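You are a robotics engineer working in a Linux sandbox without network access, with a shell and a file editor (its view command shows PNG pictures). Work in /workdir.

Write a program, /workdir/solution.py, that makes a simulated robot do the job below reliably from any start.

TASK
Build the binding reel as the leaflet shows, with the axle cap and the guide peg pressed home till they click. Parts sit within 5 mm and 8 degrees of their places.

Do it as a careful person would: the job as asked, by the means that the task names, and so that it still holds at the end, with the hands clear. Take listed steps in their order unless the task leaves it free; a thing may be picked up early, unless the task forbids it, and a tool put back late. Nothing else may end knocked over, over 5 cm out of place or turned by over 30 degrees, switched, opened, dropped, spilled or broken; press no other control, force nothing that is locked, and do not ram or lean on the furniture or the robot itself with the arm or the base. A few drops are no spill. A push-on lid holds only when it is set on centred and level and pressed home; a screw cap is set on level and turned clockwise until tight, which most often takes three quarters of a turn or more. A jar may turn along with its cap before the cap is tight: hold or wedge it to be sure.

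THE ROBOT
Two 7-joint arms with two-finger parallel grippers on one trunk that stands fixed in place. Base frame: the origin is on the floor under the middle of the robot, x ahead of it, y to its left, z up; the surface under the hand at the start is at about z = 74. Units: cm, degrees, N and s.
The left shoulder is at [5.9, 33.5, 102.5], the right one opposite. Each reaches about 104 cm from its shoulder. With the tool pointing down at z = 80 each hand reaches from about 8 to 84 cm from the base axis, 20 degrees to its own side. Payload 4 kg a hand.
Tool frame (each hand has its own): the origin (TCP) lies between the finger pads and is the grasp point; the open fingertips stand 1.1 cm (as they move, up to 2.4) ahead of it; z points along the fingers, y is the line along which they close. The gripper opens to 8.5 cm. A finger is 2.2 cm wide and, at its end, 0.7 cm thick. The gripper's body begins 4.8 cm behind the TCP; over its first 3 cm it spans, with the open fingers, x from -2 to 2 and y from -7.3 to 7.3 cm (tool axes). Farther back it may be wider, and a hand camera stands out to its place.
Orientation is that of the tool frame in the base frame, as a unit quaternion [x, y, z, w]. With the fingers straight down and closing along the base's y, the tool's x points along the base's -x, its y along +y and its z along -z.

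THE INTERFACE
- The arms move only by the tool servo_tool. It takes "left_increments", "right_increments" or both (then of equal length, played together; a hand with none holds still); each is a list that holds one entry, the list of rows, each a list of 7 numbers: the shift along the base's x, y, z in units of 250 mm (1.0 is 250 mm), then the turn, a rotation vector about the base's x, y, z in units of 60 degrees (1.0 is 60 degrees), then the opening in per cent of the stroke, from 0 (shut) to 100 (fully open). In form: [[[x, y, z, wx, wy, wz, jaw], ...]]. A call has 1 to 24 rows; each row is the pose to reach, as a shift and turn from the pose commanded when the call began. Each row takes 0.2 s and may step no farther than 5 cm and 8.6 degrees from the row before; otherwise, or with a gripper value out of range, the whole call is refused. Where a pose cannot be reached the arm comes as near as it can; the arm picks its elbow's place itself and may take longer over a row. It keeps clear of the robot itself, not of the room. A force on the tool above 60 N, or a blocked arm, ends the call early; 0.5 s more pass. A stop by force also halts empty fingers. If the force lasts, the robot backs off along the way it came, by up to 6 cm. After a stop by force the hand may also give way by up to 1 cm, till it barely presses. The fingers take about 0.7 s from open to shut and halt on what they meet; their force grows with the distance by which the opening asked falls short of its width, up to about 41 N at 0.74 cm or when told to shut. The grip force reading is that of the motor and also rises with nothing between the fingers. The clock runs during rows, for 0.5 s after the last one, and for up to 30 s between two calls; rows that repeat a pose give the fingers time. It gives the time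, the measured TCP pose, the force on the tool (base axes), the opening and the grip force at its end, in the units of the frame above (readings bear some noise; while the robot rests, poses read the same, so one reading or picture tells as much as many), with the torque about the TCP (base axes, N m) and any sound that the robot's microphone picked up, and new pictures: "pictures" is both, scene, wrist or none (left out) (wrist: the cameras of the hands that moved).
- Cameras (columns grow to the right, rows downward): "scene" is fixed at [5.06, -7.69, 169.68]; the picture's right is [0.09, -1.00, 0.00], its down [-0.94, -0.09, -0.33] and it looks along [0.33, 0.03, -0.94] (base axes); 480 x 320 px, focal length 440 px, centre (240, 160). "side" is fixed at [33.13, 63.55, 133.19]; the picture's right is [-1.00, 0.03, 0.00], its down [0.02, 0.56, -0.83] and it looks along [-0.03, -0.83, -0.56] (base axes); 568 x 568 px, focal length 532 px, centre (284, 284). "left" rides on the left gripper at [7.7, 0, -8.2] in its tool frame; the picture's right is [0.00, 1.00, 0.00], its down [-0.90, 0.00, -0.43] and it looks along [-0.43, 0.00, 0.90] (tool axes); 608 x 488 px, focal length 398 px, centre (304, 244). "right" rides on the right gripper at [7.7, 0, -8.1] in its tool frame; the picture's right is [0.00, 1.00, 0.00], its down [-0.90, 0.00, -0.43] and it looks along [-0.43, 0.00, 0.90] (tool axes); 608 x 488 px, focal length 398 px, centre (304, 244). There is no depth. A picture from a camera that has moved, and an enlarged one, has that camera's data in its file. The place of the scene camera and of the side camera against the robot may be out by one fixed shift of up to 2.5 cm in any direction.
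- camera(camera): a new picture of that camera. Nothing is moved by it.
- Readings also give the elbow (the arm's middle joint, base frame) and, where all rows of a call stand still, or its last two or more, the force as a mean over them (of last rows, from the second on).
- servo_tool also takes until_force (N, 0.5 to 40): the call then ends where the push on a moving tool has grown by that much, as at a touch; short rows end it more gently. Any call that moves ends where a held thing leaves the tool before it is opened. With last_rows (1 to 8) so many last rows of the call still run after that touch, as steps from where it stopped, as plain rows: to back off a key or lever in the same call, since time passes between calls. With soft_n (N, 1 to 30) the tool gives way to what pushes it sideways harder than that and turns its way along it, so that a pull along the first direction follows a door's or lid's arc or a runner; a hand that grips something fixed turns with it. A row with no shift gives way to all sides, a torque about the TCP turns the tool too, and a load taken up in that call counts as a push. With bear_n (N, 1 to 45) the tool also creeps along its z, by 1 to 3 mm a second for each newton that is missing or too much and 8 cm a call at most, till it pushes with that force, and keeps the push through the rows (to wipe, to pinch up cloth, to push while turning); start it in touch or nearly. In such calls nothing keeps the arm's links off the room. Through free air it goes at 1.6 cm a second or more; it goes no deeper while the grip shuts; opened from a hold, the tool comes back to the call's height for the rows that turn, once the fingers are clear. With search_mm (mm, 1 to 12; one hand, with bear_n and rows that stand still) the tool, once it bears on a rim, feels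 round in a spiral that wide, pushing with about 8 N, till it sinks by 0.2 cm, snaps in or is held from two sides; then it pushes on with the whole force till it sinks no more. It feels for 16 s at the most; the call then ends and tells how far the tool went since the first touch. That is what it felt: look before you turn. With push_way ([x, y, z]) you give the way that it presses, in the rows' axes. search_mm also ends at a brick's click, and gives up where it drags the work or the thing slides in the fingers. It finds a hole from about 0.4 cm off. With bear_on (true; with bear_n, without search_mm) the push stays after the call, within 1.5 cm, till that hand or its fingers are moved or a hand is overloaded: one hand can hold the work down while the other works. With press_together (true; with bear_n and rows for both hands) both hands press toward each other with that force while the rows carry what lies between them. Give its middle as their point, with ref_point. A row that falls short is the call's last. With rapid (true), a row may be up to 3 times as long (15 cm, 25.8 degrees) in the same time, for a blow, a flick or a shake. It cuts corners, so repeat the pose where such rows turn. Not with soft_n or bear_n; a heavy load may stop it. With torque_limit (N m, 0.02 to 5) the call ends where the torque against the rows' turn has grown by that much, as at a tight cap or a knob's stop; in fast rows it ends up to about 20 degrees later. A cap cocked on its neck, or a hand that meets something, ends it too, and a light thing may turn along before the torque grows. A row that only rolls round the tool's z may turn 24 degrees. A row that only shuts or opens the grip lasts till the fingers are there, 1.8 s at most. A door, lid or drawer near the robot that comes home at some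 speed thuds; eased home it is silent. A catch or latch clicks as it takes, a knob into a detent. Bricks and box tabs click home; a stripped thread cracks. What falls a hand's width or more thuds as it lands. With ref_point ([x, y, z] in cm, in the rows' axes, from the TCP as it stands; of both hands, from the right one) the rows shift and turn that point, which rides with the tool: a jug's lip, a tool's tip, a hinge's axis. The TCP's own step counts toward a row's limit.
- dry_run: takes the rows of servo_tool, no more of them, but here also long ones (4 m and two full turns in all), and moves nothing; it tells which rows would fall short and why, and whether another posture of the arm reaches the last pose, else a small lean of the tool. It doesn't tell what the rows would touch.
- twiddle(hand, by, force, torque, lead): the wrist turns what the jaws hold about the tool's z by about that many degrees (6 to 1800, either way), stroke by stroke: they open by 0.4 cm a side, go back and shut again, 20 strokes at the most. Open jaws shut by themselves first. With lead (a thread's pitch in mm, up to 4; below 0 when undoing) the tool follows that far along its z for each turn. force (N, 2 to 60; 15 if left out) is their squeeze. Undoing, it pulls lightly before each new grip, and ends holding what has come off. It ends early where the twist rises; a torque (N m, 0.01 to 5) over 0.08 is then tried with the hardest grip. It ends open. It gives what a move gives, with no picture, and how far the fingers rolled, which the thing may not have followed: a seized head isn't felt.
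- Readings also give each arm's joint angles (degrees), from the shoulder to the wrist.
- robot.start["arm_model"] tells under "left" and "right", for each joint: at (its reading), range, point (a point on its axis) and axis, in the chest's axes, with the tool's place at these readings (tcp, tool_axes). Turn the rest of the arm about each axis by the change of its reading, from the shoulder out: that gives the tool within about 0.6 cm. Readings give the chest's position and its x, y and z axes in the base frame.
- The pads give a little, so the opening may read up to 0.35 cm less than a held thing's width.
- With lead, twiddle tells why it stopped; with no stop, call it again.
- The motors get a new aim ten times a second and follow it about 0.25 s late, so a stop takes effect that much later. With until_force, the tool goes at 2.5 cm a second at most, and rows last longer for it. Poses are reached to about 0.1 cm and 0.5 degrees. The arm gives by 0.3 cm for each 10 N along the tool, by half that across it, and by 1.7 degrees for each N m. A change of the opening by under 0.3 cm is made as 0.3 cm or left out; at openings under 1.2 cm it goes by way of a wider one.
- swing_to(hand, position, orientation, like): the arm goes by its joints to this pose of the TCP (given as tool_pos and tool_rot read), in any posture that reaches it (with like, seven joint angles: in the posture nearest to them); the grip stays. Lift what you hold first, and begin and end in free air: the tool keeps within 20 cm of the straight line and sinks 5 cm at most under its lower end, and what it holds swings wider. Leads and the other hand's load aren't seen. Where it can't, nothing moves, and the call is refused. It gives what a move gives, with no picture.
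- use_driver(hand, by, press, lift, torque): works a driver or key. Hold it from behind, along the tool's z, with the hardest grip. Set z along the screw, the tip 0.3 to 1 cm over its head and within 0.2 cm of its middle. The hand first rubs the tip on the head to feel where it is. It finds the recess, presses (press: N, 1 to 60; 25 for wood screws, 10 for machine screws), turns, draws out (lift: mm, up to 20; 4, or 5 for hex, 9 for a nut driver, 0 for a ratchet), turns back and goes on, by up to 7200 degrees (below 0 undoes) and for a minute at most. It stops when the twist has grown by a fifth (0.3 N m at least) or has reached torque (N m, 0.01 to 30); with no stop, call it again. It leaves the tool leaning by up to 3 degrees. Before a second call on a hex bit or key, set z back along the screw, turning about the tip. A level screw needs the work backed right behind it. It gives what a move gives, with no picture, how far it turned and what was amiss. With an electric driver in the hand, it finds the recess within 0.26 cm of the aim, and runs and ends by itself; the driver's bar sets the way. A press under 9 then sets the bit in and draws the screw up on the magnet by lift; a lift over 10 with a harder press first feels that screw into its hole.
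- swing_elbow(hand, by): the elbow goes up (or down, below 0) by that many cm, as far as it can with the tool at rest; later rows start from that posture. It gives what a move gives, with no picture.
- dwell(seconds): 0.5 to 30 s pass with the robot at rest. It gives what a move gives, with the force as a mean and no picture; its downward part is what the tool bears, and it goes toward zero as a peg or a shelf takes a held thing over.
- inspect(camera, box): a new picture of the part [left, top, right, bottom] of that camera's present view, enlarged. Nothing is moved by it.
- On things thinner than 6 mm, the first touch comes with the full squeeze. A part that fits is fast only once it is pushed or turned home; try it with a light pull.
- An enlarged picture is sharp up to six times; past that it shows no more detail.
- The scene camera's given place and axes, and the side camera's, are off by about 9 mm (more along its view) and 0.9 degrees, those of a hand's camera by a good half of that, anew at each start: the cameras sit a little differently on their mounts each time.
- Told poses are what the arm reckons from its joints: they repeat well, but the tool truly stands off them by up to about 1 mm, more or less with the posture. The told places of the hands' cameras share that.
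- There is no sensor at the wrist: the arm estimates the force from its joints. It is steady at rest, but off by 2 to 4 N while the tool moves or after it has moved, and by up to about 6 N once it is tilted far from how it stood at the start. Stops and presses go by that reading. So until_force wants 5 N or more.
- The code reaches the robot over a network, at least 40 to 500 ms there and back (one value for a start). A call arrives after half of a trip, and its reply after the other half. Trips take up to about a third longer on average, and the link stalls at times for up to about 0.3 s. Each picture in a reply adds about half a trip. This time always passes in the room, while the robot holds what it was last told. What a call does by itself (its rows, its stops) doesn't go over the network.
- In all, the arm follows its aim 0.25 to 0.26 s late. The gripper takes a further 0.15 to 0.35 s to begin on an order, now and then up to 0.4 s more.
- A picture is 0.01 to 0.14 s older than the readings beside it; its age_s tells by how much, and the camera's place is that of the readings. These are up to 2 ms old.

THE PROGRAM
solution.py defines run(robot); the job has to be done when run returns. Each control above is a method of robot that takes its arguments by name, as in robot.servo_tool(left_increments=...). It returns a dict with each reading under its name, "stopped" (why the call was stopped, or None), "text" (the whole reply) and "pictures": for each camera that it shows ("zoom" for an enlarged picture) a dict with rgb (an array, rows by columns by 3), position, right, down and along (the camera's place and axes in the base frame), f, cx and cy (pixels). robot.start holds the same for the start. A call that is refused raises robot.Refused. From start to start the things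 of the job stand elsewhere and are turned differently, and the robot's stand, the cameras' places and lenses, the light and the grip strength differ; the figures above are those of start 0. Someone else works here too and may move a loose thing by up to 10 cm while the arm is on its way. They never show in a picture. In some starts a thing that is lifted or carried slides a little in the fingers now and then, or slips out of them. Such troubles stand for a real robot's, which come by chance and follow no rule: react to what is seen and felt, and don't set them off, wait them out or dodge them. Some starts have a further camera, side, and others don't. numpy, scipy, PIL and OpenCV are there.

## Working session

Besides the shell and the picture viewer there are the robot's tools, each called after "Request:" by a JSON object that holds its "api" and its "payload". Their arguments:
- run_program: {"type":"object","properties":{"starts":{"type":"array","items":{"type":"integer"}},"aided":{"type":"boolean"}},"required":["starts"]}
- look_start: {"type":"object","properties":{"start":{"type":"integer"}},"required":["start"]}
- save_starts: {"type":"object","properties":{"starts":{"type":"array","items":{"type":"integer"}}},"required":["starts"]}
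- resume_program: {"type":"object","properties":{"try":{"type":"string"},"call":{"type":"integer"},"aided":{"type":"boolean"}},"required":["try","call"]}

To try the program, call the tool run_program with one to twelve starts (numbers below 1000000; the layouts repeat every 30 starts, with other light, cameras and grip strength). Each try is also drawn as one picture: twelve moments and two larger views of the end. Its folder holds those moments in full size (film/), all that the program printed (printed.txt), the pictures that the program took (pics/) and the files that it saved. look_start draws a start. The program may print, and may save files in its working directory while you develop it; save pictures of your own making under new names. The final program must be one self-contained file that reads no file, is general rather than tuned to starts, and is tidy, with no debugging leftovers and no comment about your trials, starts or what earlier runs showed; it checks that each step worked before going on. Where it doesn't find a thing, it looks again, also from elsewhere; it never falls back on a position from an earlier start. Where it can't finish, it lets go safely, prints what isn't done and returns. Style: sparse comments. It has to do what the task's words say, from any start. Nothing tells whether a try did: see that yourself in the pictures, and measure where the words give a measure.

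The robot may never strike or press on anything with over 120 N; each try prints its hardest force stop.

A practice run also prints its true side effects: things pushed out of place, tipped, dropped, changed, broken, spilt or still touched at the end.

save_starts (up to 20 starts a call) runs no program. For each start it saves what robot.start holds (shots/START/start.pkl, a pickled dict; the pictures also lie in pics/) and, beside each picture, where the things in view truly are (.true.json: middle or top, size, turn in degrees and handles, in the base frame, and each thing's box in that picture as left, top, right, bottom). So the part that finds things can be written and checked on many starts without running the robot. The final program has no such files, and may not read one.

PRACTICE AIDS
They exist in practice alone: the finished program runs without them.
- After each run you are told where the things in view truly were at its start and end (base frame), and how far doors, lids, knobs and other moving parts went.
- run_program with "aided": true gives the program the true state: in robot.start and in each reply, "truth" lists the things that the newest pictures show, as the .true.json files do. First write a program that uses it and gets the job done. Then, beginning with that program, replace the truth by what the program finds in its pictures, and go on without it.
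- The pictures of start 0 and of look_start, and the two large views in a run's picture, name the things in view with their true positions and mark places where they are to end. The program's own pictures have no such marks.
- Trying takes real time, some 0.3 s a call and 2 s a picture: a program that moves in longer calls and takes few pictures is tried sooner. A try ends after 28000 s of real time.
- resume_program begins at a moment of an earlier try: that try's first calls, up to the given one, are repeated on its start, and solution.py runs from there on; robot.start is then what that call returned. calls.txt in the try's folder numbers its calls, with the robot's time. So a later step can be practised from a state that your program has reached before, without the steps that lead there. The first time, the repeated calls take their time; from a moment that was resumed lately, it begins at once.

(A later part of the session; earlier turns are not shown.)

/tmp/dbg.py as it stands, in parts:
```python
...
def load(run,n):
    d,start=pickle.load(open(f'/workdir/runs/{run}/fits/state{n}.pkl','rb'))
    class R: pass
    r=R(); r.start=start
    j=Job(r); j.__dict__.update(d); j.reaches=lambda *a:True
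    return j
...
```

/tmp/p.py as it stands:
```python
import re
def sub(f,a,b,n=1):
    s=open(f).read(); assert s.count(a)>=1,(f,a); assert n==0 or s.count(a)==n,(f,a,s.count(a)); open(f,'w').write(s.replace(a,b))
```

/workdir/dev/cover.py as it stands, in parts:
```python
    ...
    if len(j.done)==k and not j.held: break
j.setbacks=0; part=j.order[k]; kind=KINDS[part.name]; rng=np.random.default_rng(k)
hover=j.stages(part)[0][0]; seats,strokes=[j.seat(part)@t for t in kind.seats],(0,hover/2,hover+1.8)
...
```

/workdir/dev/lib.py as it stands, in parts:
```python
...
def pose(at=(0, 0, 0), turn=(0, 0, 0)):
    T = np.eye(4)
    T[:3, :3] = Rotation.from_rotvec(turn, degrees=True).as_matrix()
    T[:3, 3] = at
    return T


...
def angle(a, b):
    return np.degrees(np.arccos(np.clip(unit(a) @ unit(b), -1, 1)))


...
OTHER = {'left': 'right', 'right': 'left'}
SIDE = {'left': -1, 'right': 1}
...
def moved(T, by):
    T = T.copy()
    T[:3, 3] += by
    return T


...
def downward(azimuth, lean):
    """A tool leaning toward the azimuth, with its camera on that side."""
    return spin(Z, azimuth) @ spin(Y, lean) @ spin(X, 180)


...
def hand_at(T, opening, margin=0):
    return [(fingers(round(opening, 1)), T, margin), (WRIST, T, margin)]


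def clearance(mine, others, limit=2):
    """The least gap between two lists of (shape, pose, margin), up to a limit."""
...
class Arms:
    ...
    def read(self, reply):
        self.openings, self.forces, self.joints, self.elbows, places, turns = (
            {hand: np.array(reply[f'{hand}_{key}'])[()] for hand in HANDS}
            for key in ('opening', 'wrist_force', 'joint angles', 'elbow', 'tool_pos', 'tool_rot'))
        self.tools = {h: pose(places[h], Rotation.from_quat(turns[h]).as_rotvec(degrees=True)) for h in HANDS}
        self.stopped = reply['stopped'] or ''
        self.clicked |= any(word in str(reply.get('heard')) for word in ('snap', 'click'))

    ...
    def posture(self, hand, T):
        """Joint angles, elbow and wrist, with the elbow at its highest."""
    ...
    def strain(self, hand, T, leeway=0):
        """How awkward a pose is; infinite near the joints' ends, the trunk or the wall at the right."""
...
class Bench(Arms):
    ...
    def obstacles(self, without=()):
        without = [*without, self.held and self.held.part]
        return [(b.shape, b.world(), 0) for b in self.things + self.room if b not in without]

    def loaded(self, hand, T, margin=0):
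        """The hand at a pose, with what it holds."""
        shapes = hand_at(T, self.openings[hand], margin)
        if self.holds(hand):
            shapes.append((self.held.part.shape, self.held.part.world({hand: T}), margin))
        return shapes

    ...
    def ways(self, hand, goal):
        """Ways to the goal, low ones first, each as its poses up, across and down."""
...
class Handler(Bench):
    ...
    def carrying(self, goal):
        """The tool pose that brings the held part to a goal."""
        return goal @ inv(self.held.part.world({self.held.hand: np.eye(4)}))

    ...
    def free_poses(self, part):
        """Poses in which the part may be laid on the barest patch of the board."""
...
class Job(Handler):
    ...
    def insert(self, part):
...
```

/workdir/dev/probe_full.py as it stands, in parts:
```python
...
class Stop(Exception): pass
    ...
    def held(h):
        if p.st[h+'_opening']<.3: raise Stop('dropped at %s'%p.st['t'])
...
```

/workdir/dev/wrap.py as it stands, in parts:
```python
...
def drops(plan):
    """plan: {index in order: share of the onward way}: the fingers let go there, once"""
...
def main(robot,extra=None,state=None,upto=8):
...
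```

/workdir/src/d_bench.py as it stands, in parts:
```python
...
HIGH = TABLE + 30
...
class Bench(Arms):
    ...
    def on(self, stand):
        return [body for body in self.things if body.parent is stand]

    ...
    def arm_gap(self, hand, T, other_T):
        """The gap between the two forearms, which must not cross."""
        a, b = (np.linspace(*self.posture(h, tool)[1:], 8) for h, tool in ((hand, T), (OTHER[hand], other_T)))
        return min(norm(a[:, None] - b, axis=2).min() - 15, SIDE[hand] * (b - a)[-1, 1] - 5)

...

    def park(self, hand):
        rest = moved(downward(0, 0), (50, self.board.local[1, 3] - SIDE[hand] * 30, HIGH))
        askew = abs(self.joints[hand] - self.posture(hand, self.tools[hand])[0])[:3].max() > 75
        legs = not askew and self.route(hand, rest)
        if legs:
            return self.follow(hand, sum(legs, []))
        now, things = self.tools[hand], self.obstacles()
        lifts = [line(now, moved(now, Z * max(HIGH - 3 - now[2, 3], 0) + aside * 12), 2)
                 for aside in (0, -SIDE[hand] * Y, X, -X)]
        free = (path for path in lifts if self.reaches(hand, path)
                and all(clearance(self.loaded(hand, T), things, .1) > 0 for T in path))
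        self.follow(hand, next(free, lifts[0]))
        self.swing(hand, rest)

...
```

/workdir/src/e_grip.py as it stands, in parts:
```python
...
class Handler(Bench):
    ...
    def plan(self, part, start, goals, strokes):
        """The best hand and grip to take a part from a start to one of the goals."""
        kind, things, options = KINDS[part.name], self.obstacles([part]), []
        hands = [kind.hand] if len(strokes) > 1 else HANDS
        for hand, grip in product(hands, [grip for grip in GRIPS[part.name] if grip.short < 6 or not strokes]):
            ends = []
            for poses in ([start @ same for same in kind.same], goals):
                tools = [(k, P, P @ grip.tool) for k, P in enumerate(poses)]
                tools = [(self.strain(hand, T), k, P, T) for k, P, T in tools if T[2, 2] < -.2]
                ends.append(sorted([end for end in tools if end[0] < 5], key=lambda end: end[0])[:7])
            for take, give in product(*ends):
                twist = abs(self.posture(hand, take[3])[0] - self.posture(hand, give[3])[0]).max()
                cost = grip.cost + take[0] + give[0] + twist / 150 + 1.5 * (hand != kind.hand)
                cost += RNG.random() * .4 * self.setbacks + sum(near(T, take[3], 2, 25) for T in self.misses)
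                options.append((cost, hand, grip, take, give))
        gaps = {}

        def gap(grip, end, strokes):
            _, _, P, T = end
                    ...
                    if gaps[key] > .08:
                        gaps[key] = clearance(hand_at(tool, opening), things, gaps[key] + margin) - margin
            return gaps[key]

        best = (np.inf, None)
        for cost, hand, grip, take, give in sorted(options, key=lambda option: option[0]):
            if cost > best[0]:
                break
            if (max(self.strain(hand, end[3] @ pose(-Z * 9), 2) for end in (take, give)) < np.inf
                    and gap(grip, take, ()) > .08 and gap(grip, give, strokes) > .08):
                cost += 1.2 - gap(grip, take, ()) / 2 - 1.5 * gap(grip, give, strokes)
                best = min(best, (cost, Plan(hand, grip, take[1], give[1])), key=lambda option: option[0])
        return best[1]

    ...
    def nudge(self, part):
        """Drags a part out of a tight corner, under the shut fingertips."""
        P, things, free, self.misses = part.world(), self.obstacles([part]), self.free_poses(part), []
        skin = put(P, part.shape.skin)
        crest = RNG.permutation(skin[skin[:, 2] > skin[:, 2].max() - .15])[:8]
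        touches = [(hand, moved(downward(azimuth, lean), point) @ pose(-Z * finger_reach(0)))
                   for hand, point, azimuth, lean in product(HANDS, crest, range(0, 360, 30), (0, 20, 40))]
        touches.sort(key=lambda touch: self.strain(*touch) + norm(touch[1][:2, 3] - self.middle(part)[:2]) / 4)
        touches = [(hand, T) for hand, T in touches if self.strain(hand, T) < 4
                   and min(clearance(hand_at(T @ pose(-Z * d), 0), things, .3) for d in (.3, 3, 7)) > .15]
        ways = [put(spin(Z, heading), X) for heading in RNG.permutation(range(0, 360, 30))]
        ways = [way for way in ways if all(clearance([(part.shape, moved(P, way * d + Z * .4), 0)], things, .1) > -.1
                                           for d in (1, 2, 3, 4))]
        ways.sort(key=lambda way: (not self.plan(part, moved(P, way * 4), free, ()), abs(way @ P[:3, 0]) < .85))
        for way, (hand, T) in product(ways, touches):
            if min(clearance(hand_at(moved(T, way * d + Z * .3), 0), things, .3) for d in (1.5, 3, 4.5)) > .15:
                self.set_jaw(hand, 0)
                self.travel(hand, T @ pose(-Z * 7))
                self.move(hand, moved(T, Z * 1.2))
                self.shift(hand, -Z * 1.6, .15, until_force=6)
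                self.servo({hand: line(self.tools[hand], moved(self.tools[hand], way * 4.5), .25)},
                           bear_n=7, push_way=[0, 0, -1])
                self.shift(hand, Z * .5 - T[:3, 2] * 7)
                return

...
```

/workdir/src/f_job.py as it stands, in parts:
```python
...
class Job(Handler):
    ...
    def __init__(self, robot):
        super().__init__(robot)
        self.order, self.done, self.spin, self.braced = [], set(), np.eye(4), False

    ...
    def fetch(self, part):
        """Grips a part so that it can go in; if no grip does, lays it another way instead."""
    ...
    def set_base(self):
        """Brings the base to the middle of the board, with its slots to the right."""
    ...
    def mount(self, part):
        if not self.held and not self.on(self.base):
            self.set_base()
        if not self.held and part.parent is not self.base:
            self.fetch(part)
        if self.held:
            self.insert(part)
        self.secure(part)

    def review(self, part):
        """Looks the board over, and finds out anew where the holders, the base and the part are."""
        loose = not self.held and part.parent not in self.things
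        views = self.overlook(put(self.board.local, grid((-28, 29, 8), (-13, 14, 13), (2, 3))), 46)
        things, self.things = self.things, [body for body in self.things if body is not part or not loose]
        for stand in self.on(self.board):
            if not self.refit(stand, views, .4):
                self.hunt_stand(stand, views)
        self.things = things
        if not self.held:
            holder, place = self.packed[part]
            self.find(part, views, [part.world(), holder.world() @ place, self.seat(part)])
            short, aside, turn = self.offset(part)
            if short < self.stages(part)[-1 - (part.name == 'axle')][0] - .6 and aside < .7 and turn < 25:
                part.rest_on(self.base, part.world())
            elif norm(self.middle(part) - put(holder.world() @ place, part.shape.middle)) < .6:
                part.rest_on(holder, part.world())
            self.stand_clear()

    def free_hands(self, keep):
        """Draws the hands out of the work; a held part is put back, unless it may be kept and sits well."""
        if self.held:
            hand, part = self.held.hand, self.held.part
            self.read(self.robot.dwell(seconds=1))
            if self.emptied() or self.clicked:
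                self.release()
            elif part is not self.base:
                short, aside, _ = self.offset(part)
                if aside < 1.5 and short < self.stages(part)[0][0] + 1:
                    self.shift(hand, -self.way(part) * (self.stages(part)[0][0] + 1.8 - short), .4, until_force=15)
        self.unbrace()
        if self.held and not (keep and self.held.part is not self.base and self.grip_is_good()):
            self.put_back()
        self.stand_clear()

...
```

Request:
{"api": "run_program", "payload": {"starts": [11,15,18,19,20,21], "aided": true}}

```text
start 11: the program ran to its end; ended at 2057 s after 999 calls; force stops 0; side effects: none; picture: runs/042_start11/film.png
truly, at the start (base frame, cm): reel base middle [45.8, 1.9, 76.1], turned -90.0 degrees; reel upright middle [49.3, -16.3, 80.8], turned -90.0 degrees; reel upright middle [49.3, -21.9, 80.8], turned -90.0 degrees; crank axle middle [33.3, -17.6, 79.0], turned -89.0 degrees; reel disc middle [49.4, 25.9, 79.6], turned 3.0 degrees; reel disc middle [49.4, 21.9, 79.6], turned 2.0 degrees; coral binding roll middle [33.4, 26.9, 78.3], turned 64.0 degrees; axle cap middle [33.4, 18.9, 76.8], turned 169.0 degrees; guide peg middle [31.3, 6.9, 79.0], turned -90.0 degrees; disc holder middle [49.4, 23.9, 76.1], turned -90.0 degrees; upright holder middle [49.3, -19.1, 75.6], turned -90.0 degrees; axle rest middle [33.3, -16.1, 78.0], turned -90.0 degrees; roll rest middle [33.4, 22.9, 75.3], turned -90.0 degrees; blue project board middle [40.8, 2.9, 74.4], turned -90.0 degrees; peg holder middle [31.3, 6.9, 75.8], turned -90.0 degrees; binding reel leaflet middle [70.8, 6.0, 87.3], turned -96.0 degrees
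truly, at the end (base frame, cm): reel base middle [45.8, 1.9, 76.1], turned -90.0 degrees; reel upright middle [45.8, 0.0, 81.0], turned -90.0 degrees; reel upright middle [45.8, -5.6, 81.0], turned -90.0 degrees; crank axle middle [45.8, -1.9, 82.7], turned 177.0 degrees; reel disc middle [45.8, 4.8, 84.5], turned 178.0 degrees; reel disc middle [45.8, 1.0, 84.5], turned 180.0 degrees; coral binding roll middle [45.8, 2.9, 84.5], turned -180.0 degrees; axle cap middle [38.9, 14.5, 75.8], turned -90.0 degrees; guide peg middle [31.3, 6.9, 79.0], turned -90.0 degrees; disc holder middle [49.4, 23.9, 76.1], turned -90.0 degrees; upright holder middle [49.4, -19.1, 75.6], turned -90.0 degrees; axle rest middle [33.3, -16.1, 78.0], turned -90.0 degrees; roll rest middle [33.4, 22.9, 75.3], turned -90.0 degrees; binding reel leaflet middle [70.8, 6.0, 87.3], turned -96.0 degrees; peg holder middle [31.3, 6.9, 75.8], turned -90.0 degrees; blue project board middle [40.8, 2.9, 74.4], turned -90.0 degrees
Trying again: the axle slipped from the fingers
Trying again: the disc slipped from the fingers
Trying again: the roll slipped from the fingers
Trying again: the cap slipped from the fingers
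Trying again: the right hand has no free way
Trying again: the left hand has no free way
Trying again: the left hand has no free way
Trying again: the right hand has no free way
Trying again: the left hand has no free way
Trying again: the right hand has no free way
Trying again: the right hand has no free way
Trying again: the left hand has no free way
Trying again: the left hand has no free way
Trying again: the left hand has no free way
Trying again: the left hand has no free way
Trying again: the right hand has no free way
Trying again: the right hand has no free way
Trying again: the left hand has no free way
Stopped: the left hand has no free way. Not fitted: cap, peg
calls 999 t 2056 real 2505 cpu 394 done 6

start 15: the program ran to its end; ended at 759 s after 592 calls; force stops 0; side effects: none; picture: runs/042_start15/film.png
truly, at the start (base frame, cm): reel base middle [46.8, -2.1, 76.1], turned -88.0 degrees; reel upright middle [50.9, -20.2, 80.8], turned -88.0 degrees; reel upright middle [51.0, -25.8, 80.8], turned -88.0 degrees; crank axle middle [34.9, -22.0, 79.0], turned -87.0 degrees; reel disc middle [49.5, 22.0, 79.6], turned 4.0 degrees; reel disc middle [49.6, 18.0, 79.6], turned 4.0 degrees; coral binding roll middle [33.5, 22.5, 78.3], turned 66.0 degrees; axle cap middle [33.7, 14.5, 76.8], turned 171.0 degrees; guide peg middle [32.1, 2.4, 79.0], turned -88.0 degrees; upright holder middle [51.0, -23.0, 75.6], turned -88.0 degrees; axle rest middle [34.9, -20.5, 78.0], turned -88.0 degrees; disc holder middle [49.6, 20.0, 76.1], turned -88.0 degrees; blue project board middle [41.8, -1.3, 74.4], turned -88.0 degrees; roll rest middle [33.6, 18.5, 75.3], turned -88.0 degrees; peg holder middle [32.1, 2.4, 75.8], turned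 -88.0 degrees; binding reel leaflet middle [74.9, 5.4, 87.3], turned -103.0 degrees
truly, at the end (base frame, cm): reel base middle [46.8, -2.2, 76.1], turned -88.0 degrees; reel upright middle [46.9, -4.2, 81.0], turned -88.0 degrees; reel upright middle [47.1, -9.6, 81.0], turned -88.0 degrees; crank axle middle [47.0, -6.0, 82.7], turned 49.0 degrees; reel disc middle [46.8, 0.6, 84.5], turned 2.0 degrees; reel disc middle [46.9, -3.2, 84.5], turned 2.0 degrees; coral binding roll middle [46.8, -1.3, 84.5], turned -179.0 degrees; axle cap middle [46.7, 1.9, 84.5], turned -179.0 degrees; guide peg middle [40.9, 2.1, 79.6], turned -89.0 degrees; disc holder middle [49.6, 20.0, 76.1], turned -88.0 degrees; upright holder middle [51.0, -23.0, 75.6], turned -88.0 degrees; axle rest middle [34.9, -20.5, 78.0], turned -88.0 degrees; roll rest middle [33.6, 18.5, 75.3], turned -88.0 degrees; binding reel leaflet middle [74.9, 5.4, 87.3], turned -103.0 degrees; peg holder middle [32.1, 2.4, 75.8], turned -88.0 degrees; blue project board middle [41.8, -1.3, 74.4], turned -88.0 degrees
Trying again: the disc slipped from the fingers
Trying again: the disc slipped from the fingers
Trying again: the cap slipped from the fingers
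The reel is built.
calls 592 t 759 real 1250 cpu 92 done 8

start 18: the program ran to its end; ended at 947 s after 637 calls; force stops 0; side effects: none; picture: runs/042_start18/film.png
truly, at the start (base frame, cm): reel base middle [56.5, 7.0, 76.1], turned -88.0 degrees; reel upright middle [60.6, -11.1, 80.8], turned -88.0 degrees; reel upright middle [60.8, -16.7, 80.8], turned -88.0 degrees; crank axle middle [44.7, -12.9, 79.0], turned -87.0 degrees; reel disc middle [59.2, 31.1, 79.6], turned 4.0 degrees; reel disc middle [59.4, 27.1, 79.6], turned 4.0 degrees; coral binding roll middle [43.2, 31.6, 78.3], turned 66.0 degrees; axle cap middle [43.5, 23.6, 76.8], turned 171.0 degrees; guide peg middle [41.9, 11.5, 79.0], turned -88.0 degrees; axle rest middle [44.6, -11.4, 78.0], turned -88.0 degrees; disc holder middle [59.3, 29.1, 76.1], turned -88.0 degrees; roll rest middle [43.3, 27.6, 75.3], turned -88.0 degrees; upright holder middle [60.7, -13.9, 75.6], turned -88.0 degrees; blue project board middle [51.5, 7.8, 74.4], turned -88.0 degrees; peg holder middle [41.9, 11.5, 75.8], turned -88.0 degrees; binding reel leaflet middle [81.2, 9.6, 87.3], turned -95.0 degrees
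truly, at the end (base frame, cm): reel base middle [56.5, 7.0, 76.1], turned -88.0 degrees; reel upright middle [56.6, 5.0, 81.0], turned -88.0 degrees; reel upright middle [56.8, -0.5, 81.0], turned -88.0 degrees; crank axle middle [56.6, 3.1, 82.7], turned 27.0 degrees; reel disc middle [56.4, 9.7, 84.5], turned 14.0 degrees; reel disc middle [56.6, 5.9, 84.5], turned 2.0 degrees; coral binding roll middle [56.5, 7.8, 84.5], turned 2.0 degrees; axle cap middle [56.4, 11.1, 84.5], turned 4.0 degrees; guide peg middle [50.6, 11.2, 79.6], turned 118.0 degrees; axle rest middle [44.6, -11.4, 78.0], turned -88.0 degrees; disc holder middle [59.3, 29.1, 76.1], turned -88.0 degrees; roll rest middle [43.3, 27.6, 75.3], turned -88.0 degrees; upright holder middle [60.7, -13.9, 75.6], turned -88.0 degrees; peg holder middle [41.9, 11.5, 75.8], turned -88.0 degrees; blue project board middle [51.5, 7.8, 74.4], turned -88.0 degrees
Trying again: the disc slipped from the fingers
Trying again: the cap slipped from the fingers
Trying again: the peg slipped from the fingers
The reel is built.
calls 637 t 947 real 1646 cpu 107 done 8

start 19: the program ran to its end; ended at 757 s after 648 calls; force stops 0; side effects: none; picture: runs/042_start19/film.png
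truly, at the start (base frame, cm): reel base middle [46.9, 9.0, 76.1], turned -92.0 degrees; reel upright middle [49.8, -9.3, 80.8], turned -92.0 degrees; reel upright middle [49.6, -14.9, 80.8], turned -92.0 degrees; crank axle middle [33.7, -10.1, 79.0], turned -91.0 degrees; reel disc middle [51.2, 32.9, 79.6], turned 1.0 degrees; reel disc middle [51.1, 28.9, 79.6], turned 0.0 degrees; coral binding roll middle [35.3, 34.4, 78.3], turned 62.0 degrees; axle cap middle [35.0, 26.4, 76.8], turned 167.0 degrees; guide peg middle [32.6, 14.5, 79.0], turned -92.0 degrees; axle rest middle [33.8, -8.6, 78.0], turned -92.0 degrees; blue project board middle [41.9, 10.2, 74.4], turned -92.0 degrees; peg holder middle [32.6, 14.5, 75.8], turned -92.0 degrees; upright holder middle [49.7, -12.1, 75.6], turned -92.0 degrees; disc holder middle [51.2, 30.9, 76.1], turned -92.0 degrees; roll rest middle [35.1, 30.4, 75.3], turned -92.0 degrees; binding reel leaflet middle [73.5, 6.4, 87.3], turned -96.0 degrees
truly, at the end (base frame, cm): reel base middle [46.9, 9.0, 76.1], turned -92.0 degrees; reel upright middle [46.9, 7.0, 81.0], turned -92.0 degrees; reel upright middle [46.7, 1.6, 81.0], turned -92.0 degrees; crank axle middle [46.8, 5.1, 82.7], turned 147.0 degrees; reel disc middle [47.1, 11.7, 84.5], turned 177.0 degrees; reel disc middle [46.9, 7.9, 84.5], turned -2.0 degrees; coral binding roll middle [47.0, 9.8, 84.5], turned 177.0 degrees; axle cap middle [47.1, 13.1, 84.5], turned 179.0 degrees; guide peg middle [41.3, 13.7, 79.6], turned -92.0 degrees; upright holder middle [49.7, -12.1, 75.6], turned -92.0 degrees; disc holder middle [51.2, 30.9, 76.1], turned -92.0 degrees; roll rest middle [35.1, 30.4, 75.3], turned -92.0 degrees; axle rest middle [33.7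, -8.6, 78.0], turned -92.0 degrees; binding reel leaflet middle [73.5, 6.4, 87.3], turned -96.0 degrees; peg holder middle [32.6, 14.5, 75.8], turned -92.0 degrees; blue project board middle [42.0, 10.2, 74.4], turned -92.0 degrees
Trying again: the upright slipped from the fingers
Trying again: the axle slipped from the fingers
Trying again: the disc slipped from the fingers
Trying again: the cap slipped from the fingers
The reel is built.
calls 648 t 757 real 1282 cpu 104 done 8

start 20: the program ran to its end; ended at 1344 s after 965 calls; force stops 0; side effects: none; picture: runs/042_start20/film.png
truly, at the start (base frame, cm): reel base middle [57.6, 0.7, 76.1], turned -92.0 degrees; reel upright middle [60.4, -17.6, 80.8], turned -92.0 degrees; reel upright middle [60.2, -23.2, 80.8], turned -92.0 degrees; crank axle middle [44.4, -18.4, 79.0], turned -91.0 degrees; reel disc middle [61.9, 24.5, 79.6], turned 1.0 degrees; reel disc middle [61.7, 20.5, 79.6], turned 0.0 degrees; coral binding roll middle [45.9, 26.1, 78.3], turned 62.0 degrees; axle cap middle [45.6, 18.1, 76.8], turned 167.0 degrees; guide peg middle [43.2, 6.1, 79.0], turned -92.0 degrees; axle rest middle [44.4, -16.9, 78.0], turned -92.0 degrees; peg holder middle [43.2, 6.1, 75.8], turned -92.0 degrees; blue project board middle [52.6, 1.8, 74.4], turned -92.0 degrees; roll rest middle [45.8, 22.1, 75.3], turned -92.0 degrees; upright holder middle [60.3, -20.4, 75.6], turned -92.0 degrees; disc holder middle [61.8, 22.5, 76.1], turned -92.0 degrees; binding reel leaflet middle [84.0, -2.7, 87.3], turned -91.0 degrees
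truly, at the end (base frame, cm): reel base middle [57.5, 1.3, 76.1], turned -92.0 degrees; reel upright middle [57.4, -0.7, 81.0], turned -93.0 degrees; reel upright middle [57.2, -6.1, 81.0], turned -92.0 degrees; crank axle middle [57.3, -2.3, 82.7], turned 4.0 degrees; reel disc middle [57.6, 4.1, 84.5], turned -1.0 degrees; reel disc middle [57.4, 0.2, 84.5], turned -2.0 degrees; coral binding roll middle [57.5, 2.1, 84.5], turned -2.0 degrees; axle cap middle [57.7, 5.6, 84.5], turned -3.0 degrees; guide peg middle [51.9, 6.0, 79.6], turned -93.0 degrees; axle rest middle [44.5, -16.9, 78.0], turned -92.0 degrees; roll rest middle [45.8, 22.1, 75.3], turned -92.0 degrees; upright holder middle [60.3, -20.4, 75.6], turned -92.0 degrees; disc holder middle [61.8, 22.5, 76.1], turned -92.0 degrees; peg holder middle [43.2, 6.1, 75.8], turned -92.0 degrees; blue project board middle [52.6, 1.8, 74.4], turned -92.0 degrees
Trying again: the upright slipped from the fingers
Trying again: the disc slipped from the fingers
Trying again: the roll slipped from the fingers
Trying again: the disc slipped from the fingers
Trying again: the cap slipped from the fingers
Trying again: the cap lay awkwardly
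Trying again: the cap is not seen where it should be
Trying again: the peg slipped from the fingers
The reel is built.
calls 965 t 1344 real 2107 cpu 191 done 8

start 21: the program ran to its end; ended at 1246 s after 841 calls; force stops 1, the hardest at 60 N; side effects: none; picture: runs/042_start21/film.png
truly, at the start (base frame, cm): reel base middle [63.6, 7.2, 76.1], turned -87.0 degrees; reel upright middle [65.0, -13.2, 80.8], turned -91.0 degrees; reel upright middle [64.9, -18.8, 80.8], turned -91.0 degrees; crank axle middle [48.9, -14.3, 79.0], turned -88.0 degrees; reel disc middle [65.6, 29.0, 79.6], turned 4.0 degrees; reel disc middle [65.5, 25.0, 79.6], turned 4.0 degrees; coral binding roll middle [49.6, 30.2, 78.3], turned 58.0 degrees; axle cap middle [49.5, 22.2, 76.8], turned 168.0 degrees; guide peg middle [47.3, 10.3, 79.0], turned -91.0 degrees; roll rest middle [49.5, 26.2, 75.3], turned -91.0 degrees; axle rest middle [49.0, -12.8, 78.0], turned -91.0 degrees; peg holder middle [47.3, 10.3, 75.8], turned -91.0 degrees; disc holder middle [65.6, 27.0, 76.1], turned -91.0 degrees; blue project board middle [56.7, 6.1, 74.4], turned -91.0 degrees; upright holder middle [64.9, -16.0, 75.6], turned -91.0 degrees
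truly, at the end (base frame, cm): reel base middle [63.6, 7.2, 76.1], turned -87.0 degrees; reel upright middle [63.7, 5.2, 81.0], turned -86.0 degrees; reel upright middle [64.0, -0.2, 81.0], turned -87.0 degrees; crank axle middle [63.8, 3.6, 82.7], turned 125.0 degrees; reel disc middle [63.4, 9.9, 84.5], turned 4.0 degrees; reel disc middle [63.6, 6.1, 84.5], turned -176.0 degrees; coral binding roll middle [63.5, 8.0, 84.5], turned -176.0 degrees; axle cap middle [63.3, 11.5, 84.5], turned -177.0 degrees; guide peg middle [57.6, 11.3, 79.6], turned -98.0 degrees; axle rest middle [49.0, -12.8, 78.0], turned -91.0 degrees; roll rest middle [49.5, 26.2, 75.3], turned -91.0 degrees; upright holder middle [64.9, -16.0, 75.6], turned -91.0 degrees; disc holder middle [65.6, 27.0, 76.1], turned -91.0 degrees; peg holder middle [47.3, 10.3, 75.8], turned -91.0 degrees; blue project board middle [56.8, 6.1, 74.4], turned -91.0 degrees
Trying again: the axle slipped from the fingers
Trying again: the right hand has no free way
Trying again: the right hand has no free way
Trying again: the right hand has no free way
Trying again: the axle lay awkwardly
Trying again: the axle lay awkwardly
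Trying again: the disc slipped from the fingers
Trying again: the roll slipped from the fingers
Trying again: the peg slipped from the fingers
The reel is built.
calls 841 t 1246 real 1852 cpu 178 done 8
```

```bash
cd /workdir && f=runs/042_start11/trace.txt; n=$(grep -n "INJECT drop cap" $f | head -1 | cut -d: -f1); sed -n "$n,\$p" $f | grep -e "found cap" -e " take " -e "travel" -e nudge -e "dry:" | sed 's/  */ /g' | cut -c1-190 | head -26; echo; f=runs/042_start21/trace.txt;  n=$(grep -n "INJECT drop axle" $f | head -1 | cut -d: -f1); sed -n "$n,\$p" $f | sed '/mount disc/,$d' | grep -e "found " -e " take " -e "travel" -e nudge -e "!!" -e "stop:" -e "carry" -e put_back| sed 's/  */ /g' | cut -c1-170 | head -40; grep -n -B8 -A3 "60 N" $f | grep -v "fit#" | sed 's/  */ /g' | cut -c1-170
```

```text
 487 898.0 found cap [38.51 14.78 75.81] x [0.01 0. 1. ] z [-0.93 0.38 0.01] | truth [([38.5, 14.9, 75.8], -91.0, 0)]
 493 912.2 take cap plan(right c3.0 w2.4)
 498 936.5 travel right P[-17.8 -9.9 7. ] lean60 cam53 j [10 19 4 84 -2 77 -6] elbow y -34 4s cpu0.6
 520 979.5 found cap [38.67 14.74 75.81] x [-0. -0.01 1. ] z [ 0.93 -0.37 -0. ] | truth [([38.5, 14.9, 75.8], -91.0, 0)]
 524 990.3 take cap plan(left c3.0 w2.4)
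 529 1019.6 travel left P[-16.7 3.9 9.2] lean45 cam-51 j [-14 56 -25 81 -10 80 139] elbow y 39 9s cpu0.1
 537 1031.6 travel left P[ 5.8 -12. 3.8] lean45 cam-0 j [-11 58 -26 93 -10 63 140] elbow y 38 2s cpu0.7
 556 1069.8 travel left P[-4.8 4.9 11.3] lean46 cam-0 j [-11 58 -26 93 -10 63 140] elbow y 38 7s cpu3.3
 584 1127.4 found cap [38.67 14.61 75.81] x [-0. 0.01 1. ] z [ 0.78 0.62 -0.01] | truth [([38.6, 14.7, 75.8], -90.0, 0)]
 590 1142.5 take cap plan(right c3.0 w2.4)
 595 1166.2 travel right P[-17.6 -9.9 6.8] lean61 cam55 j [ 5 19 -3 84 1 77 -8] elbow y -35 4s cpu0.5
 617 1207.5 found cap [38.78 14.63 75.8 ] x [ 0. -0. 1.] z [0.78 0.63 0. ] | truth [([38.6, 14.7, 75.8], -90.0, 0)]
 621 1216.9 take cap plan(left c3.0 w2.4)
 625 1243.2 travel left P[-18.1 2.5 9.2] lean45 cam-36 j [-14 49 -12 94 -26 71 145] elbow y 38 7s cpu0.1
 632 1253.9 travel left P[ 5.9 -12. 3.9] lean45 cam0 j [-11 53 -15 103 -29 56 147] elbow y 37 2s cpu0.7
 659 1307.4 found cap [38.7 14.53 75.82] x [-0. 0.02 1. ] z [ 0.57 0.82 -0.02] | truth [([38.7, 14.7, 75.8], -91.0, 0)]
 665 1322.8 take cap plan(right c3.0 w2.4)
 670 1345.8 travel right P[-17.3 -10. 6.8] lean61 cam57 j [ -1 20 -12 84 4 76 -11] elbow y -36 4s cpu0.5
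 693 1390.4 found cap [38.74 14.56 75.82] x [-0. 0.02 1. ] z [-0.58 -0.82 0.02] | truth [([38.7, 14.7, 75.8], -91.0, 0)]
 698 1401.8 take cap plan(right c3.0 w2.4)
 700 1422.5 dry: right hand would fall short: row 9, 10 (row 9: the arm would meet the other arm; short by 2.5 cm and 5.0 degrees; no clear posture reaches t
 701 1422.5 dry: right hand would fall short: row 10, 11 (row 10: the arm would meet the other arm; short by 5.1 cm and 11.0 degrees; no clear posture reache
 702 1422.5 dry: right hand would fall short: row 10, 11 (row 10: the arm would meet the other arm; short by 4.9 cm and 11.0 degrees; no clear posture reache
 703 1422.5 dry: right hand would fall short: row 9, 10, 11 (row 9: the arm would meet the other arm; short by 1.7 cm and 4.0 degrees; no clear posture reach
 704 1422.5 dry: right hand would fall short: row 8, 9, 10 (row 8: the arm would meet the other arm; short by 1.4 cm and 3.0 degrees; no clear posture reache
 705 1422.5 dry: right hand would fall short: row 8, 9, 10 (row 8: the arm would meet the other arm; short by 3.2 cm and 7.0 degrees; no clear posture reache

 147 200.6 !! Trouble the axle slipped from the fingers
 171 236.6 found axle [ 71.28 -12.27 75.65] x [ 0.29 -0.96 -0.02] z [ 0.92 0.29 -0.26] | truth [([71.3, -12.1, 75.7], 17.0, 89)]
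 177 249.4 take axle plan(right c6.5 w1.0)
 181 266.2 travel right P[11.7 14.5 11.5] lean2 cam18 j [ 28 66 26 29 -25 86 -88] elbow y -22 4s cpu0.1
 186 273.4 carry P[ 4.1 -20.4 2.2] lean90 cam90
 188 275.2 !! Trouble the right hand has no free way
 188 275.2 travel right P[ 4.1 -18.4 4.3] lean0 cam90 j [ 28 71 24 35 -25 76 -87] elbow y -21 2s cpu1.0
 189 277.2 put_back
 211 307.0 found axle [ 71.34 -12.21 75.63] x [ 0.29 -0.96 -0.02] z [ 0.93 0.29 -0.24] | truth [([71.5, -12.1, 75.6], 17.0, 89)]
 217 320.2 take axle plan(right c6.5 w1.0)
 221 337.0 travel right P[11.7 14.4 11.5] lean2 cam-162 j [ 20 65 -10 31 8 82 82] elbow y -27 5s cpu0.1
 226 344.3 carry P[ 4.7 -8.6 2.2] lean90 cam45
 228 346.9 !! Trouble the right hand has no free way
 228 346.9 travel right P[ 6.1 -7.1 4.3] lean0 cam-135 j [ 19 70 -10 36 8 72 82] elbow y -26 3s cpu1.1
 246 376.8 carry P[8.9 7.6 9.8] lean165 cam4
 249 383.0 !! Trouble the right hand has no free way
 249 383.0 travel right P[10.7 5.7 9.3] lean105 cam-178 j [ 19 70 -10 36 8 72 82] elbow y -26 6s cpu0.4
 250 384.8 put_back
 271 412.2 found axle [ 71.44 -12.31 75.6 ] x [ 0.29 -0.96 -0.02] z [ 0.93 0.28 -0.24] | truth [([71.6, -12.1, 75.6], 17.0, 89)]
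 276 421.3 take axle plan(right c6.5 w1.0)
 280 436.7 travel right P[11.7 14.7 11.5] lean2 cam17 j [ 28 68 30 27 -28 88 -88] elbow y -21 4s cpu0.0
 285 443.8 carry P[ 12.6 -19.3 2.2] lean90 cam135
 291 456.4 travel right P[ 11.6 -17.6 4.2] lean15 cam135 j [ 27 40 -4 106 -19 40 30] elbow y -27 13s cpu0.6
 294 461.9 !! Trouble the axle lay awkwardly
 313 489.5 found axle [44.52 -1.86 75.01] x [0.71 0.7 0.07] z [-0.7 0.71 0.04] | truth [([44.4, -1.7, 75.4], 135.0, 94)]
 319 503.3 take axle plan(right c6.5 w1.0)
 322 518.9 travel right P[ 11.2 -19.2 10.8] lean7 cam135 j [ 49 27 4 112 6 37 -6] elbow y -25 4s cpu0.0
 327 526.6 carry P[ 12.6 -19.3 2.2] lean90 cam135
 331 529.6 travel right P[ 11.2 -17.9 4.3] lean0 cam135 j [ 39 37 -2 109 2 34 1] elbow y -24 3s cpu0.2
 334 534.5 !! Trouble the axle lay awkwardly
 353 562.0 found axle [44.76 -1.51 75.46] x [0.71 0.7 0.07] z [-0.7 0.71 0.05] | truth [([44.7, -1.4, 75.4], 135.0, 94)]
 359 575.1 take axle plan(right c3.0 w1.0)
 362 580.2 travel right P[ 4.4 -12.3 11.6] lean6 cam136 j [45 36 0 92 5 48 -3] elbow y -22 3s cpu0.0
 374 601.3 carry P[8.9 7.6 9.8] lean105 cam4
 380 611.3 travel right P[20.2 8.5 11.5] lean0 cam4 j [ 30 53 30 61 -25 72 -90] elbow y -23 10s cpu0.6
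 420 656.8 travel right P[14.3 7.7 11.5] lean10 cam-177 j [ 13 52 -12 62 0 64 72] elbow y -32 9s cpu0.2
1034- 722 1079.9 servo {} l [-4.67 -0.44 11.26] F[-10. 1. 1.] r [10.54 0.03 10.71] F[10. -1. 2.]
1035- 723 1081.0 servo {} l [-4.68 -0.44 11.24] F[-12. 1. 1.] r [10.53 0.01 10.69] F[11. -1. -0.]
1036- 724 1082.2 servo {} l [-4.66 -0.41 11.23] F[-13. 1. 3.] r [10.54 0. 10.7 ] F[11. -2. 1.]
1037- 725 1083.3 servo {} l [-4.65 -0.43 11.25] F[-14. 1. 2.] r [10.54 0.01 10.69] F[12. -2. 1.]
1038- 726 1084.4 servo {} l [-4.68 -0.41 11.23] F[-16. 1. 3.] r [10.5 0.06 10.7 ] F[14. -3. 3.]
1039- 727 1085.5 servo {} l [-4.68 -0.36 11.23] F[-17. 1. 3.] r [10.5 0.06 10.69] F[16. -3. 3.]
1040- 728 1086.6 servo {} l [-4.66 -0.36 11.23] F[-19. 1. 3.] r [10.52 0.03 10.68] F[18. -2. 4.]
1041- 729 1087.7 servo {} l [-4.65 -0.42 11.24] F[-20. 2. 3.] r [10.53 0.02 10.67] F[19. -2. 4.]
1042: 730 1089.2 stop: stopped in row 2 (left hand): the force on the tool passed its limit at 60 N (the readings are from after the 
1043- 730 1089.2 heard: snap
1044- 730 1089.2 servo {} l [-4.86 -0.39 11.22] F[-2. -1. 0.] r [10.42 0.04 10.67] F[ 1. 0. -0.]
1045- 730 1089.2 release
```

```bash
cd /workdir && ls runs/042_start11/fits/*.pkl | grep -o "state[45][0-9]*" | tr '\n' ' '; ls runs/042_start21/fits/*.pkl | grep -o "state[12][0-9][0-9]" | tr '\n' ' '; awk '$1>=529 && $1<=560' runs/042_start11/trace.txt | grep -v -e "fit#" -e "(0 " -e refit | sed 's/  */ /g' | cut -c1-210 | head -30; cat > /tmp/d4.py <<'E'
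import sys; sys.path.insert(0,'/tmp')
from dbg import *
def goal_of(j,p,lean,cam): pass
j=load('042_start11',537); h=j.held.hand; part=j.held.part
print(j.posture(h,j.tools[h])[0],j.strain(h,j.tools[h],3),[j.strain(h,moved(j.tools[h],Z*d),3) for d in (2,5,8,12,16,20)],[j.posture(h,moved(j.tools[h],Z*d))[0].round() for d in (8,16)])
free=j.free_poses(part)
for T in free:
    G=j.carrying(moved(T,Z*1.2)); L=inv(j.board.local)@G
    print(L[:3,3],angle(G[:3,2],-Z).round(),j.posture(h,G)[0].round(),j.strain(h,G))
E
python3 /tmp/d4.py | head -3
```

```text
state440 state459 state493 state498 state524 state537 state551 state556 state590 state595 state127 state147 state177 state188 state217 state228 state242 state249 state276 state294  529 1019.6 travel left P[-16.7 3.9 9.2] lean45 cam-51 j [-14 56 -25 81 -10 80 139] elbow y 39 9s cpu0.1
 532 1025.1 servo {'until_force': 9} l [-13.84 -6.06 3.01] F[-1. 0. 1.]
 534 1027.5 settle 2 ['[ 7 -2 0]/0.3']
 535 1029.3 jaw left 1.06 -> 2.37
 535 1029.3 set_down P[ 4. -12. 1.2] lean180 cam-0
 535 1029.3 carry P[ 4. -12. 2.4] lean180 cam-0
 535 1029.3 park right
 537 1031.6 park -> True cpu0.0
 537 1031.6 !! Trouble the left hand has no free way
 537 1031.6 travel left P[ 5.8 -12. 3.8] lean45 cam-0 j [-11 58 -26 93 -10 63 140] elbow y 38 2s cpu0.7
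 537 1031.6 free_hands
 539 1033.8 grip_is_good -> True cpu0.2
 539 1033.8 park right
 541 1037.1 park -> True cpu0.0
 541 1037.1 review cap
 551 1058.2 mount cap
 551 1058.2 insert cap
 551 1058.2 watch cap
 554 1063.2 carry P[-6.9 4.9 9.8] lean180 cam-0
 554 1063.2 park right
 556 1069.8 park -> True cpu0.0
 556 1069.8 !! Trouble the left hand has no free way
 556 1069.8 travel left P[-4.8 4.9 11.3] lean46 cam-0 j [-11 58 -26 93 -10 63 140] elbow y 38 7s cpu3.3
 556 1069.8 free_hands
 557 1073.0 put_back
 558 1074.1 servo {'until_force': 7} l [-13.75 -5.97 2.94] F[-1. 2. 1.]
 558 1074.1 release
 560 1077.6 park left
[  5.04  54.86   0.    93.04 -30.4   69.86 157.33] 3.331731938966004 [np.float64(3.17384535861601), np.float64(2.9436053344107735), np.float64(2.7245519000813885), np.float64(2.4547814461424373), np.float64(2.2150015089381494), np.float64(2.0090416341785877)] [array([  5.,  46.,   0.,  92., -29.,  78., 153.]), array([  5.,  39.,   0.,  89., -28.,  87., 147.])]
[  5.81 -11.95   3.83] 45.0 [68. 65.  0. 63. 15. 94. 17.] 0.9043052038779069
[  5.25 -10.69   3.83] 45.0 [ 52.  68.   0.  56.  -5. 101.  -6.] 1.2148107352871451
```

```bash
cd /workdir && cat > /tmp/d4.py <<'E'
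import sys; sys.path.insert(0,'/tmp')
from dbg import *
import dbg
def why(j,hand,goal):
    things=j.obstacles()
    print('start',j.posture(hand,j.tools[hand])[0].round(),'goal strain %.1f'%j.strain(hand,goal),j.posture(hand,goal)[0].round(), 'gap %.2f'%clearance(j.loaded(hand,goal),things,2))
    for up,across,down in list(j.ways(hand,goal))[8:24:3]:
        path=up+across+down
        joints=np.array([j.posture(hand,T)[0] for T in [j.tools[hand]]+path])
        bad=[k for k,T in enumerate(path) if j.strain(hand,T,3)==np.inf]
        print(len(up),len(across),len(down),'dj %.0f'%abs(np.diff(joints,axis=0)).max(),'bad',bad[:1],joints[bad[0]+1].round() if bad else '',
          'across %.2f'%min(clearance(j.loaded(hand,T),things,1) for T in across),'down %.2f'%min([clearance(j.loaded(hand,T),things,1) for T in down]+[9]),'up %.2f'%min([clearance(hand_at(T,j.openings[hand]),things,1) for T in up]+[9]))
j=load('042_start11',537); h=j.held.hand; part=j.held.part
why(j,h,j.carrying(moved(j.free_poses(part)[0],Z*1.2)))
j=load('042_start21',188); h=j.held.hand; part=j.held.part
G=[j.carrying(moved(T,Z*1.2)) for T in j.free_poses(part)]
why(j,h,min(G,key=lambda G:norm((inv(j.board.local)@G)[:3,3]-(4.1,-18.4,4.3))))
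j=load('042_start21',228); h=j.held.hand; part=j.held.part
G=[j.carrying(moved(T,Z*1.2)) for T in j.free_poses(part)]
why(j,h,min(G,key=lambda G:norm((inv(j.board.local)@G)[:3,3]-(6.1,-7.1,4.3))+angle(G[:3,2],-Z)))
j=load('042_start11',498); h='right'; print(j.openings); 
p=j.misses[-1]@pose(-Z*9); why(j,h,p)
E
python3 /tmp/d4.py
```

```text
start [  5.  55.   0.  93. -30.  70. 157.] goal strain 0.9 [68. 65.  0. 63. 15. 94. 17.] gap 1.13
4 17 3 dj 11 bad []  across -0.37 down 1.00 up 0.98
5 22 4 dj 7 bad []  across -0.72 down 1.00 up 0.98
7 17 6 dj 11 bad []  across 1.00 down 1.00 up 0.98
8 22 7 dj 7 bad []  across 1.00 down 1.00 up 1.00
12 17 11 dj 9 bad [28] [ 68.  50.   0.  55.  17. 117.  24.] across 1.00 down 1.00 up 1.00
14 21 13 dj 6 bad [21] [ 32.  39.   0.  62. -11. 115.  91.] across 1.00 down 1.00 up 1.00
start [ 23.  71.   0.  33.  -1.  74. -95.] goal strain 0.0 [ 48.  41.   0.  98.   0.  40. -49.] gap 1.20
4 20 3 dj 7 bad []  across -1.02 down 1.00 up 1.00
5 20 4 dj 8 bad []  across -0.58 down 1.00 up 1.00
7 20 6 dj 10 bad []  across 0.42 down 1.00 up 1.00
8 20 7 dj 14 bad [7] [ 23.  70.   0.   9.  -1. 100. -96.] across 1.00 down 1.00 up 1.00
12 20 11 dj 12 bad [7] [ 23.  69.   0.  11.  -1.  99. -96.] across 1.00 down 1.00 up 1.00
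14 20 13 dj 15 bad [6] [ 23.  68.   0.  15.  -1.  95. -96.] across 1.00 down 1.00 up 1.00
start [22. 70.  0. 36. -2. 72. 85.] goal strain 0.0 [38. 48.  0. 83. -0. 49. 97.] gap 1.20
4 12 2 dj 7 bad []  across -0.95 down 1.00 up 1.00
5 15 3 dj 6 bad []  across -0.23 down 1.00 up 1.00
7 12 5 dj 9 bad []  across 0.62 down 1.00 up 1.00
8 15 7 dj 9 bad [7] [22. 67.  0. 16. -2. 95. 84.] across 1.00 down 1.00 up 1.00
12 12 10 dj 18 bad [8] [ 22.  68.   0.   9.  -2. 100.  84.] across 1.00 down 1.00 up 1.00
14 15 13 dj 14 bad [7] [22. 67.  0. 14. -2. 96. 84.] across 1.00 down 1.00 up 1.00
{'left': np.float64(0.0), 'right': np.float64(3.4)}
start [ 8. 19.  0. 84. -0. 77. -8.] goal strain 2.7 [  87.   80.    0.   32.   47.  105. -128.] gap 2.00
0 16 2 dj 17 bad []  across 1.00 down 1.00 up 9.00
0 20 3 dj 8 bad []  across 1.00 down 1.00 up 9.00
0 15 4 dj 18 bad []  across 1.00 down 1.00 up 9.00
0 17 5 dj 9 bad []  across 1.00 down 1.00 up 9.00
0 15 7 dj 22 bad [14] [  87.   68.    0.   20.   56.  120. -107.] across 1.00 down 1.00 up 9.00
2 17 8 dj 22 bad [14] [ 79.  49.   0.  44.  44. 114. -93.] across 1.00 down 1.00 up 1.00
```

```bash
cd /workdir && cat > /tmp/e6.py <<'E'
exec(open('/tmp/p.py').read())
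V,B,G,J='src/b_vision.py','src/d_bench.py','src/e_grip.py','src/f_job.py'
sub(B,"""    def park(self, hand):
        rest = moved(downward(0, 0), (50, self.board.local[1, 3] - SIDE[hand] * 30, HIGH))
""","""    def resting(self, hand):
        return moved(downward(0, 0), (50, self.board.local[1, 3] - SIDE[hand] * 30, HIGH))

    def accessible(self, hand, T):
        \"\"\"Tells whether the hand can draw back from a pose while the other one is parked.\"\"\"
        back = T @ pose(-Z * 9)
        return self.strain(hand, back, 2) < np.inf and self.arm_gap(hand, back, self.resting(OTHER[hand])) > 0

    def park(self, hand):
        rest = self.resting(hand)
""")
sub(G,"""                ends.append(sorted([end for end in tools if end[0] < 5], key=lambda end: end[0])[:7])
""","""                tools = [end for end in tools if end[0] < 5 and self.accessible(hand, end[3])]
                ends.append(sorted(tools, key=lambda end: end[0])[:7])
""")
sub(G,"""            if (max(self.strain(hand, end[3] @ pose(-Z * 9), 2) for end in (take, give)) < np.inf
                    and gap(grip, take, ()) > .08 and gap(grip, give, strokes) > .08):
""","""            if gap(grip, take, ()) > .08 and gap(grip, give, strokes) > .08:
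""")
sub(G,"if self.strain(hand, T) < 4\n                   and min(clearance(hand_at(T @ pose(-Z * d), 0)","if self.strain(hand, T) < 4 and self.accessible(hand, T)\n                   and min(clearance(hand_at(T @ pose(-Z * d), 0)")
sub(J,"[], set(), np.eye(4), False","[], set(), None, False")
sub(J,"""        if not self.held and not self.on(self.base):
            self.set_base()
        if not self.held and part.parent is not self.base:
            self.fetch(part)
""","""        if not self.held:
            self.spin = None
            if not self.on(self.base):
                self.set_base()
            if part.parent is not self.base:
                self.fetch(part)
""")
sub(J,"            elif part is not self.base:\n","            elif self.spin is not None:\n")
sub(J,"keep and self.held.part is not self.base and","keep and self.spin is not None and")
E
python3 /tmp/e6.py && python3 dev/build.py && bash dev/mockall.sh | sort | uniq -c; sed -i 's/^j.setbacks=0;/j.setbacks=0; j.misses=[];/' dev/cover.py; ls -d runs/033*; for k in 6 7; do python3 dev/cover.py 042_start15 $k 30 & done; wait
```

```text
      1       1 base plan(left c0.0 w4.2)
      1       1 base plan(right c0.0 w4.2)
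      1      30 axle plan(right c0.0 w2.1)
      1      30 cap plan(left c0.5 w2.4)
      1      30 peg plan(left c0.0 w1.8)
      1      30 roll plan(left c0.0 w5.5)
      1      60 disc plan(left c0.0 w0.6)
      1      60 upright plan(right c0.0 w5.0)
      1 /tmp/mock0.txt:8 /tmp/mock1.txt:8 /tmp/mock2.txt:8 /tmp/mock3.txt:8 /tmp/mock4.txt:8 /tmp/mock5.txt:8 /tmp/mock6.txt:8 /tmp/mock7.txt:8 /tmp/mock8.txt:8 /tmp/mock9.txt:8 
     30 The reel is built.
runs/033_start50
runs/033_start53
runs/033_start54
runs/033_start55
runs/033_start56
runs/033_start57
runs/033_start58
runs/033_start59
runs/033_start60
runs/033_start76
peg free 8 good 7 5s
  none 0 [-2.5 -5.1  0.9] yaw -26 gap 0.52
  none 0 [ 0.1 -3.7  0.9] yaw 168 gap 0.03
  none 0 [-10.2  -2.1   0.9] yaw 122 gap 0.11
  none 0 [-0.7 -4.6  0.9] yaw -21 gap 0.22
  none 0 [-1.2  2.5  3.5] yaw 168 gap 0.01
[((0, 'direct', 'l'), 19), ((0, 'none', None), 5), ((0, 'regrip', 'l'), 6)] 1.0s each
cap free 24 good 15 16s
  none 0 [-11.    2.5   1.2] yaw -41 gap 0.48
  none 0 [-1.8  5.7  3.8] yaw 162 gap 0.01
  none 0 [-5.8 -5.3  1.2] yaw -133 gap 0.60
  none 2 [1.  3.6 3.6] yaw 72 gap 0.01
  none 0 [ 0.  10.2  3.8] yaw 62 gap 0.01
  none 2 [-10.3  -0.5   1. ] yaw 22 gap 0.04
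[((0, 'direct', 'l'), 8), ((0, 'none', None), 4), ((0, 'regrip', 'l'), 1), ((1, 'direct', 'l'), 5), ((2, 'none', None), 2), ((2, 'regrip', 'l'), 5), ((2, 'regrip2', 'l'), 5)] 2.0s each
```

```bash
cd /workdir && grep -n "mount cap" runs/042_start11/trace.txt | head -1; cat > solution.py <<'E'
import sys; sys.path.insert(0,'/workdir/dev')
import wrap
from wrap import *
def run(robot): wrap.main(robot,drops({6:.5,7:.55}),state=('042_start11',440))
E
```

```text
564: 440  794.6  mount cap
```

Request:
{"api": "resume_program", "payload": {"try": "042_start11", "call": 440, "aided": true}}

```text
start 11: the program ran to its end; ended at 1461 s after 367 calls; force stops 0; side effects: none; picture: runs/043_start11/film.png
truly, at the start (base frame, cm): reel base middle [45.8, 1.9, 76.1], turned -90.0 degrees; reel upright middle [49.3, -16.3, 80.8], turned -90.0 degrees; reel upright middle [49.3, -21.9, 80.8], turned -90.0 degrees; crank axle middle [33.3, -17.6, 79.0], turned -89.0 degrees; reel disc middle [49.4, 25.9, 79.6], turned 3.0 degrees; reel disc middle [49.4, 21.9, 79.6], turned 2.0 degrees; coral binding roll middle [33.4, 26.9, 78.3], turned 64.0 degrees; axle cap middle [33.4, 18.9, 76.8], turned 169.0 degrees; guide peg middle [31.3, 6.9, 79.0], turned -90.0 degrees; disc holder middle [49.4, 23.9, 76.1], turned -90.0 degrees; upright holder middle [49.3, -19.1, 75.6], turned -90.0 degrees; axle rest middle [33.3, -16.1, 78.0], turned -90.0 degrees; roll rest middle [33.4, 22.9, 75.3], turned -90.0 degrees; blue project board middle [40.8, 2.9, 74.4], turned -90.0 degrees; peg holder middle [31.3, 6.9, 75.8], turned -90.0 degrees; binding reel leaflet middle [70.8, 6.0, 87.3], turned -96.0 degrees
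truly, at the end (base frame, cm): reel base middle [45.8, 1.9, 76.1], turned -90.0 degrees; reel upright middle [45.8, -0.1, 81.0], turned -90.0 degrees; reel upright middle [45.8, -5.6, 81.0], turned -90.0 degrees; crank axle middle [45.8, -1.8, 82.7], turned 81.0 degrees; reel disc middle [45.8, 4.7, 84.5], turned 1.0 degrees; reel disc middle [45.8, 0.8, 84.5], turned -180.0 degrees; coral binding roll middle [45.8, 2.8, 84.5], turned -180.0 degrees; axle cap middle [45.8, 6.2, 84.5], turned -180.0 degrees; guide peg middle [40.0, 6.4, 79.6], turned -44.0 degrees; disc holder middle [49.4, 23.9, 76.1], turned -90.0 degrees; upright holder middle [49.4, -19.1, 75.6], turned -90.0 degrees; axle rest middle [33.3, -16.1, 78.0], turned -90.0 degrees; roll rest middle [33.4, 22.9, 75.3], turned -90.0 degrees; binding reel leaflet middle [70.8, 6.0, 87.3], turned -96.0 degrees; peg holder middle [31.3, 6.9, 75.8], turned -90.0 degrees; blue project board middle [40.8, 2.9, 74.4], turned -90.0 degrees
Trying again: the cap slipped from the fingers
Trying again: the cap lay awkwardly
Trying again: the right hand has no free way
Trying again: the peg slipped from the fingers
The reel is built.
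calls 807 t 1461 real 866 cpu 92 done 8
```

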